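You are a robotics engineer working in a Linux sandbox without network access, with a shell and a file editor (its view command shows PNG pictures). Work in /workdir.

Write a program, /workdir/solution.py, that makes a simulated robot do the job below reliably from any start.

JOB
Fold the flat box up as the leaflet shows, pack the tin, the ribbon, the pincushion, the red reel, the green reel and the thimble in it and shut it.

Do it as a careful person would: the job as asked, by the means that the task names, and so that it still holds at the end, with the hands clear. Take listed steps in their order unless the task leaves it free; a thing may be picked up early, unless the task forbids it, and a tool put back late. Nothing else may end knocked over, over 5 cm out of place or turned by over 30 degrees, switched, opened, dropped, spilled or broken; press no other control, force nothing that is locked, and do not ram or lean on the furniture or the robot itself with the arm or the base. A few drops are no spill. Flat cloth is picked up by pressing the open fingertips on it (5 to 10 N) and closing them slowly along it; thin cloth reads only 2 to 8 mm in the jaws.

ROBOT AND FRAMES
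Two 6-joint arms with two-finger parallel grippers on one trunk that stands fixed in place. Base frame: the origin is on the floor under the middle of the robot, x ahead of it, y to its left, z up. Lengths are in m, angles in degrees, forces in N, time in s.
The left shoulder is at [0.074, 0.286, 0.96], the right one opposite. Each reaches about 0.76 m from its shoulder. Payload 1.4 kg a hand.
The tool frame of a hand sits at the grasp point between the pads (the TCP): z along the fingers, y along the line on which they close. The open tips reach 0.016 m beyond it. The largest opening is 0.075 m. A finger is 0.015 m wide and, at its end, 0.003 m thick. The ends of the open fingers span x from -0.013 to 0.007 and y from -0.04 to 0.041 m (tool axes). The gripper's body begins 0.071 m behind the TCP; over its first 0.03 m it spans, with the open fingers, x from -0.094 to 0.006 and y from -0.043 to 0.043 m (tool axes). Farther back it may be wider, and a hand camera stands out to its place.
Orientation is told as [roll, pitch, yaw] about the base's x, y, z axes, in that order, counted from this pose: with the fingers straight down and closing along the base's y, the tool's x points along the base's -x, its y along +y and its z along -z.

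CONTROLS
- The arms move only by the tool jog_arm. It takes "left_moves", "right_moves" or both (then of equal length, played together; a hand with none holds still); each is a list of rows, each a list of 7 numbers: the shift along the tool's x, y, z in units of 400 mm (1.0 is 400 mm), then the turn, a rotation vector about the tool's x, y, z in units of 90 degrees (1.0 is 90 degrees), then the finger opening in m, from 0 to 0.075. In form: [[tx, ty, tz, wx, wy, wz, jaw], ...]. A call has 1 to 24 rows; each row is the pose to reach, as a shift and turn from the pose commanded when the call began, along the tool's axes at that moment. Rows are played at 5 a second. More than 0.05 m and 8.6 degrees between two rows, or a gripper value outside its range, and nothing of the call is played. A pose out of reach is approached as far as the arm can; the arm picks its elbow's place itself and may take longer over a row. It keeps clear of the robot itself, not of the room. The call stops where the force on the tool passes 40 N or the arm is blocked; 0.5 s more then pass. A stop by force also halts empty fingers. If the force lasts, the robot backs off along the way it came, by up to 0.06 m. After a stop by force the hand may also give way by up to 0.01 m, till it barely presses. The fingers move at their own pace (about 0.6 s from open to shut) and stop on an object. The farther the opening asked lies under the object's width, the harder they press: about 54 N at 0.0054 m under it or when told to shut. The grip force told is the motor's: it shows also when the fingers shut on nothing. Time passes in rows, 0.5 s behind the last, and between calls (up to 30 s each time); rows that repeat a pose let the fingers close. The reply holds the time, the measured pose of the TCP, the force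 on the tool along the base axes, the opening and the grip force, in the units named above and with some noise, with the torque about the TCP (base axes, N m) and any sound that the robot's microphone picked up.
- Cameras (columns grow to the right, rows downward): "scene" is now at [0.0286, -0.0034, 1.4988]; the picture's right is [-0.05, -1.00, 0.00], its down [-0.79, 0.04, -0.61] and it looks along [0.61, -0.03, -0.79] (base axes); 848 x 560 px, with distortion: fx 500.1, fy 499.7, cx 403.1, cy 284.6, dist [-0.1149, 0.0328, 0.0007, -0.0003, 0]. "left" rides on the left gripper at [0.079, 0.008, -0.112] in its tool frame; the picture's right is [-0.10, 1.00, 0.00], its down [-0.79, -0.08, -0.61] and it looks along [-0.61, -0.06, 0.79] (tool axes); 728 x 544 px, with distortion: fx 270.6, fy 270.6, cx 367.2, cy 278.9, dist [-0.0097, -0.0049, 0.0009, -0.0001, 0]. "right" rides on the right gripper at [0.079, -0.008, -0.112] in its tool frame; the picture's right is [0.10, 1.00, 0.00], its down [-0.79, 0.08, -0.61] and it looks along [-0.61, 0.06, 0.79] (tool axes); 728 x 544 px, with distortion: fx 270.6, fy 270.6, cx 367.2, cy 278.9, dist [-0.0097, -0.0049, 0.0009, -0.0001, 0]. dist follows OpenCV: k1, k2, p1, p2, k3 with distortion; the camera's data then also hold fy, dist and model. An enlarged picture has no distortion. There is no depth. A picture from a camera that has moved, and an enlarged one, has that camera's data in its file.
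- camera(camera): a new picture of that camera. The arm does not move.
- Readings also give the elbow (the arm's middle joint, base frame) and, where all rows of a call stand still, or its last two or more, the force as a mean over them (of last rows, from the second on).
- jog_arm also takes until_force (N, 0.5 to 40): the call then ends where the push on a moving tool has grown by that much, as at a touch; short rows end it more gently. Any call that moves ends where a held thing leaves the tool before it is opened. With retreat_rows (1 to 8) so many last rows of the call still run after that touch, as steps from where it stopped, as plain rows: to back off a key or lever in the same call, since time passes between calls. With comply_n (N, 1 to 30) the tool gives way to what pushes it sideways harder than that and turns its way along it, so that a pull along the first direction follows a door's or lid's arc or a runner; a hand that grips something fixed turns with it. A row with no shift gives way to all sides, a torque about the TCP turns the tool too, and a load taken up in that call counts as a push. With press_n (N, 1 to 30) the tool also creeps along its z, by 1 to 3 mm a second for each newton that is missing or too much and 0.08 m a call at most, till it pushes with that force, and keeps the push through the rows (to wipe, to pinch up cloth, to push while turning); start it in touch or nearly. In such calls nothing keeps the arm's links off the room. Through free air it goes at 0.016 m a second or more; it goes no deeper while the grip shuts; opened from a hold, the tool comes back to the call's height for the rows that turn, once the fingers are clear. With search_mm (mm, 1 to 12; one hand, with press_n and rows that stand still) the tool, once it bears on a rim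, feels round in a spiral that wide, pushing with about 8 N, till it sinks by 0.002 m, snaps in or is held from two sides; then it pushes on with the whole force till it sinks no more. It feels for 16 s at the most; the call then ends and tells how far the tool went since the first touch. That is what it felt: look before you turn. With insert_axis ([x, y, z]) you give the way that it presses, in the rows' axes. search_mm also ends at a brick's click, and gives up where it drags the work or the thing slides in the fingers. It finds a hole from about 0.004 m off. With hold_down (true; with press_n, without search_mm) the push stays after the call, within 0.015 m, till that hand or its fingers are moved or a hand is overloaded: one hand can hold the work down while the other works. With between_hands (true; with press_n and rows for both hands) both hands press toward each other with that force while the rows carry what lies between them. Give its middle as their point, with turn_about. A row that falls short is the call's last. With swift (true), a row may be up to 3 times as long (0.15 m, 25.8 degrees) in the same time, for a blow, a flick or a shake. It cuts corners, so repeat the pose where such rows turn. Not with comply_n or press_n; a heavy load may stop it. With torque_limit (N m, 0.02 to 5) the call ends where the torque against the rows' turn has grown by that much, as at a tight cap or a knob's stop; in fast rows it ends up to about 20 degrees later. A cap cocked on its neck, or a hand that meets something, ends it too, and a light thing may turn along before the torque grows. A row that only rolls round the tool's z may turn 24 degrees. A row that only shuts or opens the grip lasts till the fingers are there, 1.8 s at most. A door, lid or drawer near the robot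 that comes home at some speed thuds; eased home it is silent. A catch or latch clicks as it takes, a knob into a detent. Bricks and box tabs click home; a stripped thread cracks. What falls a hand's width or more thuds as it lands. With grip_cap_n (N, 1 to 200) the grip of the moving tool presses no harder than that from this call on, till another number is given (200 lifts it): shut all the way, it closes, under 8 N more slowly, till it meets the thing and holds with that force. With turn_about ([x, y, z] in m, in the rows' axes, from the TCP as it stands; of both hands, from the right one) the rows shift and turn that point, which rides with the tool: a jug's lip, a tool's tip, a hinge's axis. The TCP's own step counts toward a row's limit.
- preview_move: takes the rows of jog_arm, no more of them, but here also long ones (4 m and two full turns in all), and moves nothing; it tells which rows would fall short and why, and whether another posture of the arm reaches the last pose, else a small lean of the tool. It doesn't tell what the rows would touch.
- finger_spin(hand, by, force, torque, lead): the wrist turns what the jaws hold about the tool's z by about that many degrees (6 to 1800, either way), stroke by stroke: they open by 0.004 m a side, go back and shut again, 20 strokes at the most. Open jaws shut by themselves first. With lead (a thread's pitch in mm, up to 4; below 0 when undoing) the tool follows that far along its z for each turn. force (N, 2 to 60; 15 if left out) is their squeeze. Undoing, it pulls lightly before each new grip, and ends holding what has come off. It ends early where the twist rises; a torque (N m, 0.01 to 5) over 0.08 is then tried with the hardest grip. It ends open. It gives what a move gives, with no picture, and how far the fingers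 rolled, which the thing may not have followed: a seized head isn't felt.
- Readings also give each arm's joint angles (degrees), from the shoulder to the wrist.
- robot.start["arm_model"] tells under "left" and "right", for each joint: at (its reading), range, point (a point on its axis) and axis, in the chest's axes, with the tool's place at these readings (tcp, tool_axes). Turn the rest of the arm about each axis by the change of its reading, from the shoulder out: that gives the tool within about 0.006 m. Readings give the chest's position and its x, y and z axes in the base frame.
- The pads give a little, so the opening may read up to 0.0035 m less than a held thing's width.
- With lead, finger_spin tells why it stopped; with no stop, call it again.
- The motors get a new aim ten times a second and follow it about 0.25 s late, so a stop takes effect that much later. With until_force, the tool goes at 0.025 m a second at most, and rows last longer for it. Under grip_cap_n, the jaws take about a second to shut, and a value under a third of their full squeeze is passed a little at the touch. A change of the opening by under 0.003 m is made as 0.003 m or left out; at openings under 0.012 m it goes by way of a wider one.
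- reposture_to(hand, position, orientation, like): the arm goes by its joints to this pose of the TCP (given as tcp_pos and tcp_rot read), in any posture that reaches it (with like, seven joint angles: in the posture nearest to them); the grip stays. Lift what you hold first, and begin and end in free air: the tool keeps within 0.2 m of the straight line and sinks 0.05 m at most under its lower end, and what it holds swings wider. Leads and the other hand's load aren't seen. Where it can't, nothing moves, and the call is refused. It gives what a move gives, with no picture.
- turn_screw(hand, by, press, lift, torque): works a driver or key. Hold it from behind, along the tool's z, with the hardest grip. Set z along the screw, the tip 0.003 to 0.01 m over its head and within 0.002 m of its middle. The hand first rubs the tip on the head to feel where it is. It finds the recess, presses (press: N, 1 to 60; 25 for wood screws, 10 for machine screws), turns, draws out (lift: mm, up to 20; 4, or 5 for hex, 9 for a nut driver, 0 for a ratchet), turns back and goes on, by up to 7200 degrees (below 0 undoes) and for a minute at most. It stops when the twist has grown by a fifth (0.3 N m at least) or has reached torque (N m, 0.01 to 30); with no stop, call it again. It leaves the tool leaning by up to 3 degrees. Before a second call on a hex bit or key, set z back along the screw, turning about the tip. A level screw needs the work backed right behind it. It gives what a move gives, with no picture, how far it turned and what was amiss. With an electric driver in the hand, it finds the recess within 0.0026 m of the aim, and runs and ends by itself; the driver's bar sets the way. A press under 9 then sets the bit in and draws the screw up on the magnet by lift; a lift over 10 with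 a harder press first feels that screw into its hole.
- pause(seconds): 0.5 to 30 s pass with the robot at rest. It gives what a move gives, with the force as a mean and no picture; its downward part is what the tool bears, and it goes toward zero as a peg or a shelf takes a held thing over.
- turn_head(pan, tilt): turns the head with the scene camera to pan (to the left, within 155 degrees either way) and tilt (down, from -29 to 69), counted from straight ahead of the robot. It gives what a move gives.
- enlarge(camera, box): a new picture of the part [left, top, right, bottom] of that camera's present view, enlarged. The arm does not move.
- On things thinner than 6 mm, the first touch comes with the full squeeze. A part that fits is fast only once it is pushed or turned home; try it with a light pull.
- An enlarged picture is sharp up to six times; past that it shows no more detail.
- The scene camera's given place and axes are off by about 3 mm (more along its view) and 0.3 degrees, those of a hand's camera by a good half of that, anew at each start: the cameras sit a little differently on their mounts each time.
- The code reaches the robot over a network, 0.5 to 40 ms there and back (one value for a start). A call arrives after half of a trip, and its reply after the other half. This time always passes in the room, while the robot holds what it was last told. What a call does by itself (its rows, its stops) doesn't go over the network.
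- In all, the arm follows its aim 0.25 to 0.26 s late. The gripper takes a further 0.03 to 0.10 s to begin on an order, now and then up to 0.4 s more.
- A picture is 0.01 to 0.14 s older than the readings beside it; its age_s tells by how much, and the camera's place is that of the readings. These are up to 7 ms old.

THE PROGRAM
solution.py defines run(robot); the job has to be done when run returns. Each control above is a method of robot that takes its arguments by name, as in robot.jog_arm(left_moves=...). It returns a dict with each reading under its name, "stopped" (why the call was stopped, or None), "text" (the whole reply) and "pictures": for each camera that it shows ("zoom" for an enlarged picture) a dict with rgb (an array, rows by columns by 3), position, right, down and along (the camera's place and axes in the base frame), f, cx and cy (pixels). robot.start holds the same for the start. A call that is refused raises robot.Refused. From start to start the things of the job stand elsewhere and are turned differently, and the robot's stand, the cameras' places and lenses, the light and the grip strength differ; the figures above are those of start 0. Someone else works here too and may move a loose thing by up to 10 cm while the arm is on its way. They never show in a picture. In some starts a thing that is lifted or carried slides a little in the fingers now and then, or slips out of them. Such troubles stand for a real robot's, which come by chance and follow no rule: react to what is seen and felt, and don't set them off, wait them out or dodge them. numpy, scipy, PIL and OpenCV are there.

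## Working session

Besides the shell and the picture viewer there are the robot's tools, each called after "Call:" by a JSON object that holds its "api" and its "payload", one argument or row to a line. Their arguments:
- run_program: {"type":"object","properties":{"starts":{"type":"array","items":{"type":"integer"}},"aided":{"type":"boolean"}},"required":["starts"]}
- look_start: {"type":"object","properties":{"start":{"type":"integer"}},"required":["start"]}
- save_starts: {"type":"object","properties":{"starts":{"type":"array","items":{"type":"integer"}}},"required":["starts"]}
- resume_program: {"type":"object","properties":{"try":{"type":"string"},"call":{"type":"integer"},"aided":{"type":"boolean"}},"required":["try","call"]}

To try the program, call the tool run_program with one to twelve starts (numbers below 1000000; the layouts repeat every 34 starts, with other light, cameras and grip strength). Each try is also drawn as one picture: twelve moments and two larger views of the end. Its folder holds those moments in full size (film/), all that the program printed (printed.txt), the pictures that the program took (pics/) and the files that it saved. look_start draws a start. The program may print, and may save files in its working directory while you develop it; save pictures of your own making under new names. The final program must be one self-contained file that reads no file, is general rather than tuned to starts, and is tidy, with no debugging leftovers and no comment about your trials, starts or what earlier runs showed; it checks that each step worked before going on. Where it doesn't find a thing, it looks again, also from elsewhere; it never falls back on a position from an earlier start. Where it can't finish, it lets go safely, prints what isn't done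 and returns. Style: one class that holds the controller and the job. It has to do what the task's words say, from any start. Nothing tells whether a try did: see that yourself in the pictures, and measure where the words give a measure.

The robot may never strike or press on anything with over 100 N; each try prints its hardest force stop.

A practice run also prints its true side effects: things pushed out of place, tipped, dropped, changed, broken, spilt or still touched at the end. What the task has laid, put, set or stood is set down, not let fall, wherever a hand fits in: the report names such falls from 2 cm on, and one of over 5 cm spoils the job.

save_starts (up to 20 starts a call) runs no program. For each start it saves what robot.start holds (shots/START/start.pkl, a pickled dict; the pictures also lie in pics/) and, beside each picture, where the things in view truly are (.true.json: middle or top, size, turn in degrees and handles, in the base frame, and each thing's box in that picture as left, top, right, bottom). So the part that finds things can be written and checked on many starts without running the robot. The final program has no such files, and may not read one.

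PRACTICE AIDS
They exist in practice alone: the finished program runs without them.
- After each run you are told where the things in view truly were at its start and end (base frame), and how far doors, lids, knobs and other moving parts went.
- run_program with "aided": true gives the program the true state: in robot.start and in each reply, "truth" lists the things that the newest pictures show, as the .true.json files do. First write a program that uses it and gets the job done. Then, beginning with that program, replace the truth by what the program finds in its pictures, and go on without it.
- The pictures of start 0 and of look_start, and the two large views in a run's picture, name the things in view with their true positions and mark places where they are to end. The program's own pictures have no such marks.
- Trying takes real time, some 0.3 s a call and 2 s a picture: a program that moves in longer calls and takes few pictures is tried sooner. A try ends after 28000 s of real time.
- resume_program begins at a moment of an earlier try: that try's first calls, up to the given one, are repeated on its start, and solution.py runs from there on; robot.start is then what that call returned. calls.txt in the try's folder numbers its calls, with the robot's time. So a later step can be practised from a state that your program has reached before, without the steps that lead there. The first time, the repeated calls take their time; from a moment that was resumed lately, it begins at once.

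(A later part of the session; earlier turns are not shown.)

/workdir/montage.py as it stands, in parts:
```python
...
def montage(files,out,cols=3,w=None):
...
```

```bash
cd /workdir; cat cal0.py model0.py; ls shots | tr '\n' ' '; ls shots/19 shots/19/pics; cat shots/19/pics/*scene*.true.json | head -c 2500
```

```text
exec(open('lib0.py').read());exec(open('model0.py').read())
from scipy.ndimage import map_coordinates as mc
def samples(step=0.003):
    P=[];N=[]
    for a,b in zip(OUT,np.roll(OUT,-1,0)):
        l=np.linalg.norm(b-a)
        if l<0.008: continue
        t=(b-a)/l;n=np.array([t[1],-t[0]])
        for s in np.arange(0.002,l-0.002,step):
            p=a+s*t
            if 85<abs(p[0])*1000<91 and abs(p[1])<0.125: continue
            P.append(p);N.append(n)
    return np.array(P),np.array(N)
def fit(p,B,T,dbg=None):
    rgb=p['rgb'].astype(np.float32);g=cv2.GaussianBlur(rgb,(0,0),0.8)
    s=g.sum(2)+15;c=(g[...,0]-g[...,2])/s
    lin=g[...,2]-g[...,0]
    P,N=samples();N3=np.c_[N,0*N[:,0]]@B[:3,:3].T
    for rng in (40,25,12,6,3,3):
        P3=np.c_[P,0*N[:,0]]@B[:3,:3].T+B[:3,3]
        front=((T[:3,3]-P3)*N3).sum(1)>0
        P3[:,2]+=np.where(front,-0.0015,0.0015)
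        uv=project(p,P3,T);tg=project(p,P3+1e-3*np.cross([0,0,1],N3),T)-uv
        n=np.c_[tg[:,1],-tg[:,0]];n/=np.linalg.norm(n,axis=1)[:,None]
        n*=np.sign((n*(project(p,P3+1e-3*N3,T)-uv)).sum(1))[:,None]
        o=np.arange(-rng-3,rng+3.01,0.5);S=uv[:,None]+o[None,:,None]*n[:,None]
        v=mc(c,[S[...,1],S[...,0]],order=1,cval=0);b=mc(g[...,2],[S[...,1],S[...,0]],order=1)
        sc=np.minimum(v[:,:-12],0.08)+np.minimum(-v[:,12:],0.08);ok=(v[:,:-12]>0.04)&(v[:,12:]<-0.04)
        d=(v[:,5:-7]-v[:,7:-5])*ok;k=d.argmax(1);good=d.max(1)>0.02
        off=o[6:-6][k]
        J=np.stack([((project(p,P3,T@twist(np.eye(6)[i]*1e-5))-uv)*n).sum(1)/1e-5 for i in range(6)],1)[good];off=off[good]
        x=np.zeros(6)
        for it in range(10):
            r=off-J@x;w=1/(1+(r/(rng/5))**2);x=np.linalg.solve((J.T*w)@J,(J.T*w)@off)
        T=T@twist(x)
    if dbg:
        im=p['rgb'][...,::-1].copy()
        for u,gd in zip(project(p,P3,T),good): cv2.circle(im,tuple(np.round(u*16).astype(int)),12,(0,255,0) if gd else (0,0,255),-1,cv2.LINE_AA,4)
        cv2.imwrite(dbg,im)
    return T,good.sum(),np.median(np.abs(r))
if __name__=='__main__':
    L=pickle.load(open('runs/005_start0/log.pkl','rb'));st=pickle.load(open('shots/0/start.pkl','rb'))
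    B=pose([0.498,0.106,0.7415],Rz(1.1))
    K={h:Kin(st['arm_model'][h],np.array([0,0,0.96])) for h in('left','right')}
    np.set_printoptions(precision=1)
    for i,l in enumerate(L):
        if l['tag']!='cal':continue
        h=l['cam'];p=l['pic'];C=campose(p);M=pose(l['st'][h+'_tcp_pos'],rpy(*l['st'][h+'_tcp_rot']));q=joints(l['st'],h)
        F=K[h].fk(q);X=np.linalg.inv(F)@C
        T,n,r=fit(p,B,C,f'tmp/f{i}.png');Tt=T@np.linalg.inv(X)
        q2,e=K[h].ik(Tt,q)
        print(h[0],n,round(r,2),'fk',(F-M)[:3,3]*1000,'tcp err',(Tt-F)[:3,3]*1000,np.degrees(logr(Tt[:3,:3]@F[:3,:3].T)),'dq',np.degrees(q2-q))
HALF=dict(
 base=[(0,-66.5),(86.5,-66.5),(86.5,66.5),(0,66.5)],
)
OUT_R=[(0,-177),(28.5,-177),(32.8,-180),(62.8,-180),(66,-177),(81.2,-177),(83.7,-120.8),(88,-120.5),(88,-71.5),(86.5,-66.5),(86.5,-63.5),(90,-63.5),(90,-123),(128,-123),(138.2,-103),(138.2,-64),(140,-64),(140,64),(138.2,64),(138.2,103),(128,123),(90,123),(90,63.5),(86.5,63.5),(87,120.5),(83,120.5),(83,126.3),(92,128.3),(100,133.5),(109,143.5),(118.5,158),(127.6,176),(127.6,218.7),(83.3,237),(83,243.5),(77.3,243.8),(65.5,287.7),(0,287.7)]
OUT=np.array(OUT_R+[(-x,y) for x,y in OUT_R[::-1]])/1000
def project(p,P,T=None):
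    if T is None: T=campose(p)
    d=(P-T[:3,3])@T[:3,:3]
    x=d[...,0]/d[...,2];y=d[...,1]/d[...,2]
    if p.get('dist') is not None:
        k1,k2,p1,p2,k3=p['dist'];r=x*x+y*y;g=1+k1*r+k2*r*r+k3*r**3
        x,y=x*g+2*p1*x*y+p2*(r+2*x*x),y*g+p1*(r+2*y*y)+2*p2*x*y
    return np.stack([p['f']*x+p['cx'],p.get('fy',p['f'])*y+p['cy']],-1)
def campose(p):
    return pose(p['position'],Rot.from_matrix(np.array([p['right'],p['down'],p['along']]).T).as_matrix())
def twist(v): return pose(v[:3],rotv(v[3:6]))
class Kin:
    def __init__(s,m,chest):
        k=[0,1,3,4,5,6]
        s.q0=np.radians(m['at'])[k];s.lim=np.radians(m['range'])[k]
        s.pt=np.array(m['point'])[k]+chest;a=np.array(m['axis'])[k];s.ax=a/np.linalg.norm(a,axis=1)[:,None]
        s.T0=pose(np.array(m['tcp'])+chest,Rot.from_matrix(np.array(m['tool_axes']).T).as_matrix())
    def fk(s,q,full=False):
        T=np.eye(4);P=[];A=[]
        for p,a,d in zip(s.pt,s.ax,q-s.q0):
            P.append(T[:3,:3]@p+T[:3,3]);A.append(T[:3,:3]@a)
            R=cv2.Rodrigues(a*d)[0];T=T@pose(p-R@p,R)
        T=T@s.T0
        return (T,np.array(P),np.array(A)) if full else T
    def jac(s,q):
        T,P,A=s.fk(q,True)
        return T,np.vstack([np.cross(A,T[:3,3]-P).T,A.T])
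    def ik(s,G,q,n=30):
        q=np.array(q,float)
        for i in range(n):
            T,J=s.jac(q);e=np.r_[G[:3,3]-T[:3,3],cv2.Rodrigues(G[:3,:3]@T[:3,:3].T)[0].ravel()]
            if np.abs(e).max()<2e-5:break
            W=np.array([1,1,1,.2,.2,.2]);Jw=J*W[:,None]
            d=np.linalg.solve(Jw.T@Jw+1e-5*np.eye(6),Jw.T@(e*W))
            q=q+d*min(1,0.5/np.abs(d).max())
        return q,np.abs(e).max()
def joints(st,h): return np.radians(st[h+'_joint angles'])[[0,1,3,4,5,6]]
0 1 10 11 12 13 14 15 16 17 18 19 2 3 34 35 36 37 38 39 4 40 41 42 43 44 45 46 47 48 49 5 50 51 52 53 6 7 8 9 shots/19:
pics
start.pkl

shots/19/pics:
000_left.json
000_left.png
000_left.true.json
000_right.json
000_right.png
000_right.true.json
000_scene.json
000_scene.png
000_scene.true.json
{"time_s": 0.0, "things": [{"name": "flat box", "centre": [0.356, 0.097, 0.741], "size": [0.173, 0.133, 0.003], "yaw": -3.0, "tilt": 0, "foot_top_z": [0.74, 0.743], "box": [290, 286, 355, 370]}, {"name": "tin", "centre": [0.455, -0.147, 0.75], "size": [0.048, 0.048, 0.02], "yaw": -59.0, "tilt": 0, "foot_top_z": [0.74, 0.76], "box": [412, 254, 432, 276]}, {"name": "flat box inside", "top": [0.356, 0.099, 0.743], "size": [0.146, 0.096], "yaw": -3.0}, {"name": "ribbon", "centre": [0.536, -0.123, 0.75], "size": [0.046, 0.046, 0.02], "yaw": -149.0, "tilt": 0, "foot_top_z": [0.74, 0.76], "box": [395, 229, 414, 249]}, {"name": "pincushion", "centre": [0.611, -0.041, 0.754], "size": [0.046, 0.046, 0.028], "yaw": -13.0, "tilt": 0, "foot_top_z": [0.74, 0.768], "box": [357, 211, 376, 230]}, {"name": "red reel", "centre": [0.578, -0.215, 0.755], "size": [0.032, 0.031, 0.03], "yaw": -128.0, "tilt": 0, "foot_top_z": [0.74, 0.77]}, {"name": "green reel", "centre": [0.695, -0.074, 0.755], "size": [0.032, 0.031, 0.03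], "yaw": -25.0, "tilt": 0, "foot_top_z": [0.74, 0.77], "box": [367, 184, 380, 200]}, {"name": "thimble", "centre": [0.322, -0.168, 0.751], "size": [0.02, 0.02, 0.023], "yaw": -140.0, "tilt": 0, "foot_top_z": [0.74, 0.763], "box": [440, 310, 449, 321]}, {"name": "flat box left side", "centre": [0.243, 0.103, 0.741], "moves": "turns", "axis": [0.06, 1.0, 0.0], "pivot": [0.27, 0.102, 0.741], "now": -0.0, "shut_open": [90.0, 0.0], "box": [291, 359, 356, 395]}, {"name": "flat box back wall", "centre": [0.361, 0.19, 0.741], "moves": "turns", "axis": [1.0, -0.06, 0.0], "pivot": [0.36, 0.163, 0.741], "now": -0.0, "shut_open": [90.0, 0.0], "box": [264, 294, 291, 372]}, {"name": "flat box left back ear", "centre": [0.249, 0.196, 0.741], "handles": [[0.26, 0.218, 0.741]], "moves": "turns", "axis": [1.0, -0.06, 0.0], "pivot": [0.246, 0.166, 0.741], "now": 0.0, "shut_open": [90.0, 0.0], "box": [263, 369, 293, 396]}, {"name": "flat box front wall", "centre": [0.351, 0.004, 0.741], "moves": "turns", "axis": [-1.0, 0.06, 0.0], "pivot": [0.352, 0.03, 0.741], "now": -0.0, "shut_open": [90.0, 0.0], "box": [349, 283, 382, 361]}, {"name": "flat box left front ear", "centre": [0.238, 0.011, 0.741], "handles": [[0.247, -0.012, 0.741]], "moves": "turns", "axis": [-1.0, 0.06, 0.0], "pivot": [0.239, 0.04, 0.741], "now": -0.0, "shut_open": [90.0, 0.0], "box": [353, 358, 385, 385]}, {"name": "flat box wall top", "centre": [0.349, -0.026, 0.741], "moves": "turns", "axis": [-1.0, 0.06, 0.0
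```

```bash
cd /workdir && cat tmp/col.py; cat montage.py; python3 - <<'E'
import cv2,numpy as np
from montage import montage
O=[]
for n in (0,1,2,3,5,9,10,14,12,17,18,19):
    im=cv2.imread(f'shots/{n}/pics/000_scene.png');cv2.putText(im,str(n),(10,40),0,1.3,(0,255,255),3);O.append(im)
montage(O,'tmp/m1.png',3,560)
E
```

```text
import json,glob,pickle,cv2,numpy as np
exec(open('model0.py').read().split('def campose')[0])
np.set_printoptions(precision=2,suppress=True,linewidth=200)
def cam(p):
    T=np.eye(4);T[:3,:3]=np.c_[p['right'],p['down'],p['along']];T[:3,3]=p['position'];return T
R={};P=np.full((700,700,3),255,np.uint8)
col={'tin':(255,0,0),'ribbon':(0,200,220),'pincushion':(200,100,255),'red reel':(0,0,200),'green reel':(0,160,0),'thimble':(0,0,0),'flat box':(40,90,140),'table':(255,200,100)}
for n in list(range(20))+list(range(34,54)):
    s=pickle.load(open(f'shots/{n}/start.pkl','rb'));T=json.load(open(glob.glob(f'shots/{n}/pics/*scene.true.json')[0]));p=s['pictures']['scene']
    g=cv2.GaussianBlur(p['rgb'].astype(np.float32),(0,0),1.2)+4;L=np.log(g);C=np.dstack([L[...,0]-L[...,2],L[...,1]-(L[...,0]+L[...,2])/2,L.mean(2)])
    m=C[...,0]<-0.2;h,e=np.histogram(C[...,0][m],np.arange(-1.2,0,.04));k=e[h.argmax()]+.02;tb=np.median(C[np.abs(C[...,0]-k)<.06],0);R.setdefault('table',[]).append(tb)
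    for t in T:
        if t['name'] in col and 'centre' in t:
            c=np.array(t['centre'])+([0,0,.004] if t['name']!='ribbon' else [-.017,0,0.005]);u=project(p,c,cam(p)).round().astype(int)
            if t['name']=='flat box': u=project(p,c+[-.06,0,0],cam(p)).round().astype(int)
            v=np.median(C[u[1]-2:u[1]+3,u[0]-2:u[0]+3].reshape(-1,3),0)-tb;R.setdefault(t['name'],[]).append(v)
            cv2.circle(P,(int(250+v[0]*170),int(350-v[1]*300)),3,col[t['name']],-1)
cv2.drawMarker(P,(250,350),(0,0,0));cv2.imwrite('tmp/m1.png',P)
for k,v in R.items(): print(k,np.percentile(v,[3,15,50,85,97],axis=0).T.tolist().__repr__() and np.percentile(v,[3,15,50,85,97],axis=0).T.round(2).tolist())
import sys,cv2,numpy as np
def montage(files,out,cols=3,w=None):
    ims=[cv2.imread(f) if isinstance(f,str) else f for f in files]
    if w is None: w=ims[0].shape[1]
    h=int(ims[0].shape[0]*w/ims[0].shape[1])
    o=[]
    for f,i in zip(files,ims):
        i=cv2.resize(i,(w,h),interpolation=cv2.INTER_AREA if i.shape[1]>w else cv2.INTER_CUBIC)
        if isinstance(f,str): cv2.putText(i,f[-32:],(3,14),0,0.45,(0,255,255),1)
        o.append(i)
    while len(o)%cols: o.append(np.zeros_like(o[0]))
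    cv2.imwrite(out,np.vstack([np.hstack(o[i:i+cols]) for i in range(0,len(o),cols)]))
if __name__=='__main__':
    montage(sys.argv[4:],sys.argv[1],int(sys.argv[2]),int(sys.argv[3]))
```

View /workdir/tmp/m1.png

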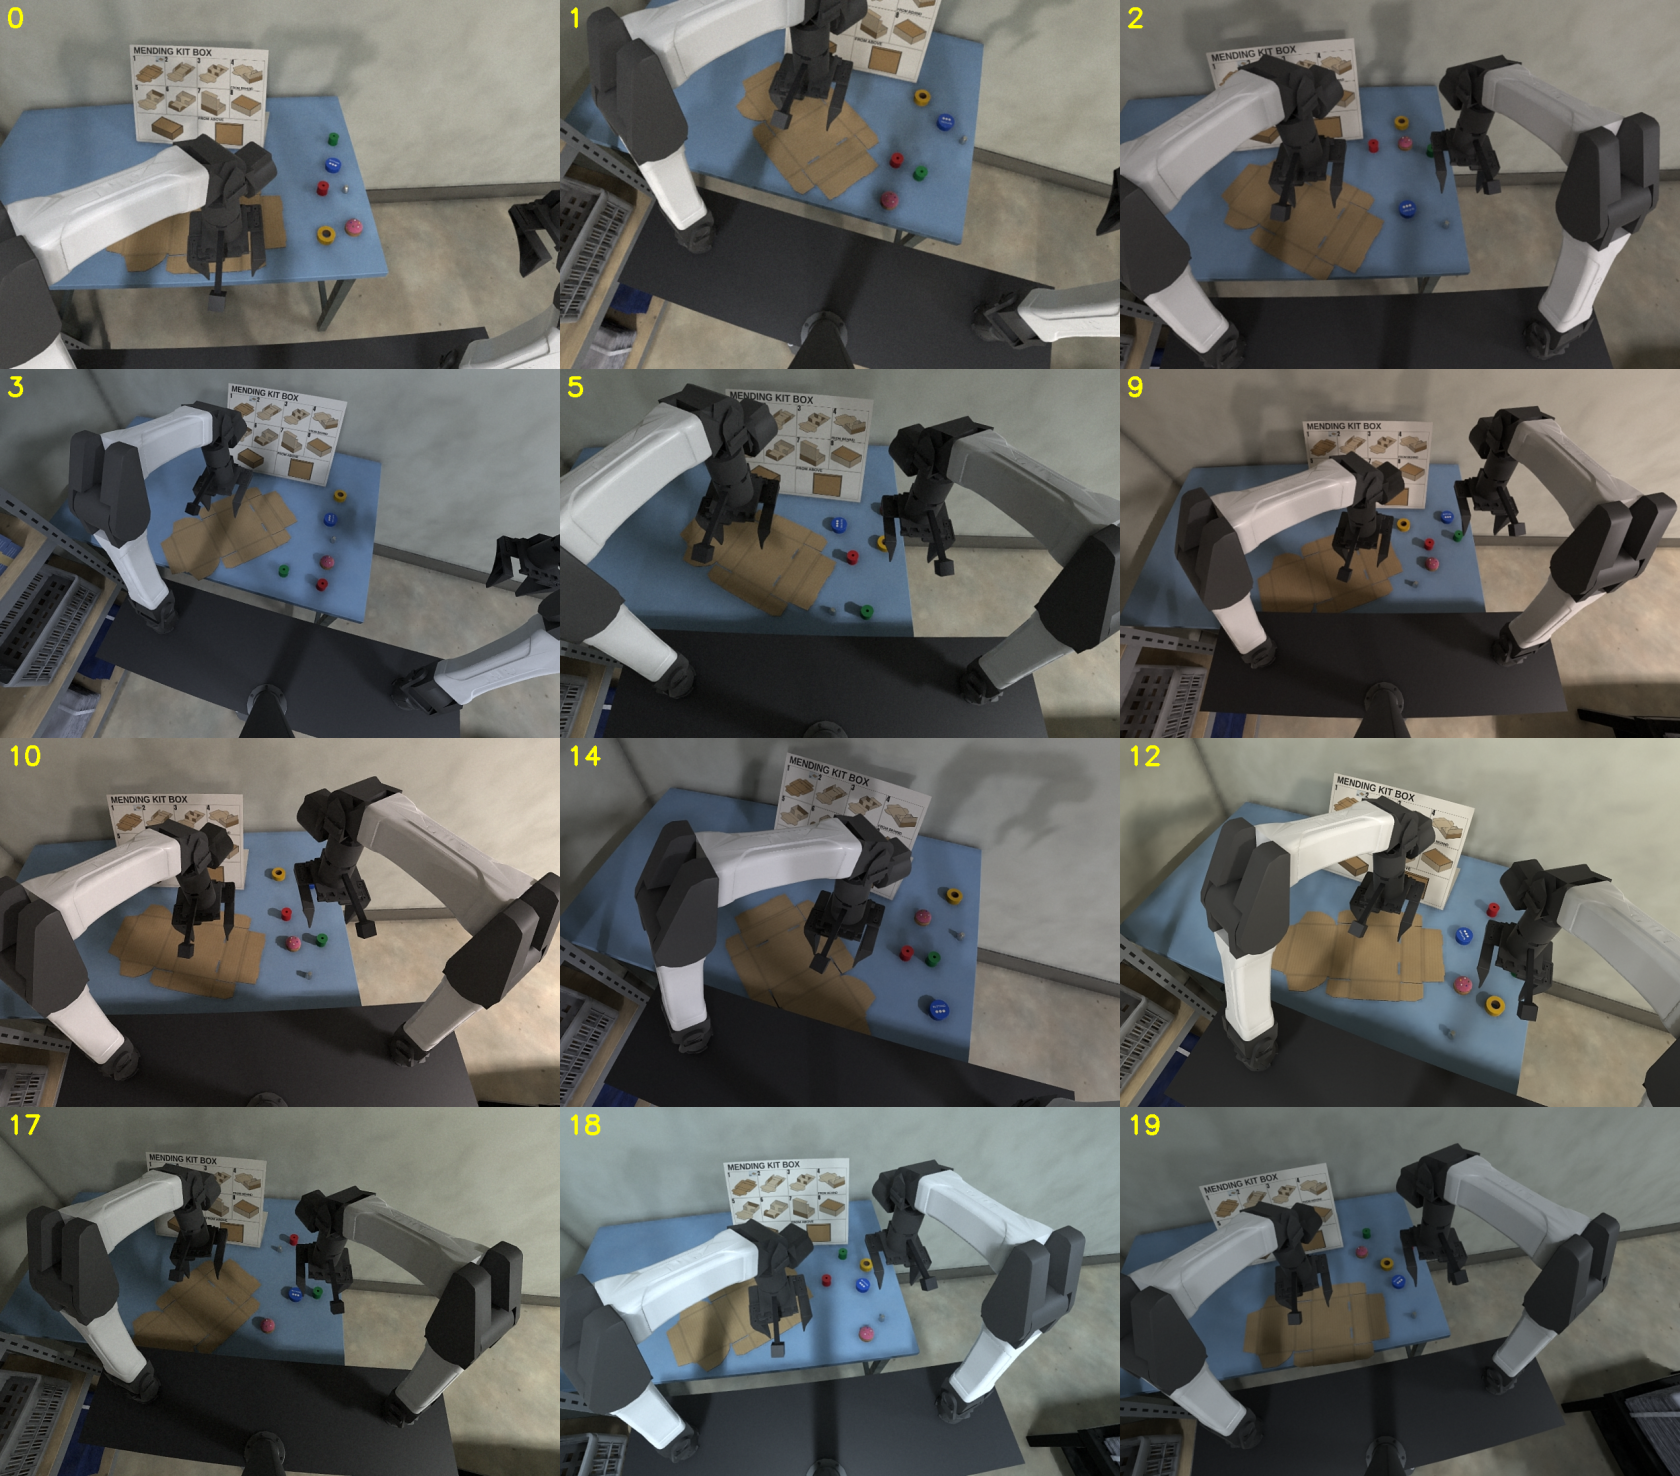

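```bash
cd /workdir && sed -i "s/for t in T:/for t in T['things']:/" tmp/col.py && python3 tmp/col.py; ls runs | tr '\n' ' '; du -sh runs; df -h /workdir | tail -1; nproc; free -g
```

```text
table [[-0.49, -0.47, -0.37, -0.31, -0.26], [-0.01, -0.0, 0.01, 0.03, 0.04], [4.26, 4.5, 4.68, 4.8, 4.84]]
flat box [[0.36, 0.7, 0.84, 0.86, 0.9], [-0.02, 0.03, 0.05, 0.05, 0.08], [-0.75, -0.47, -0.09, -0.02, 0.04]]
tin [[-0.76, -0.48, -0.25, -0.05, 0.34], [-0.13, -0.13, -0.11, -0.09, -0.03], [-1.13, -0.34, -0.09, 0.07, 0.2]]
ribbon [[1.24, 1.59, 1.86, 1.95, 2.02], [0.25, 0.37, 0.49, 0.54, 0.56], [-0.85, -0.53, -0.36, -0.19, 0.03]]
pincushion [[0.5, 0.75, 0.8, 0.83, 0.84], [-0.48, -0.45, -0.43, -0.4, -0.37], [-0.59, -0.28, -0.15, -0.01, 0.12]]
red reel [[0.73, 1.5, 1.56, 1.62, 1.67], [-0.78, -0.73, -0.68, -0.62, -0.24], [-1.16, -0.85, -0.72, -0.61, -0.21]]
green reel [[-0.22, -0.04, -0.01, 0.05, 0.17], [0.34, 0.68, 0.73, 0.77, 0.79], [-1.04, -0.88, -0.75, -0.61, -0.21]]
thimble [[-0.01, 0.11, 0.23, 0.3, 0.35], [-0.01, -0.0, 0.01, 0.01, 0.02], [-0.3, -0.17, -0.06, 0.06, 0.2]]
002_start0 004_start0 005_start0 006_start19 007_start19 008_start19 009_start19 010_start19 011_start19 012_start19 013_start19 014_start19 015_start19 016_start19 017_start19 018_start19 019_start19 020_start19 021_start19 022_start19 023_start19 024_start19 025_start19 026_start19 027_start19 028_start19 029_start19 030_start19 031_start19 032_start19 033_start19 034_start19 035_start19 036_start19 037_start19 038_start19 039_start19 040_start19 041_start19 042_start19 043_start19 044_start19 045_start19 046_start19 047_start19 048_start19 049_start19 050_start19 051_start19 052_start19 053_start19 054_start19 055_start19 056_start19 057_start19 1.5G	runs
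/dev/vda        252G  3.2G   79G   4% /
2
               total        used        free      shared  buff/cache   available
Mem:               3           0           3           0           0           3
Swap:              0           0           0
```

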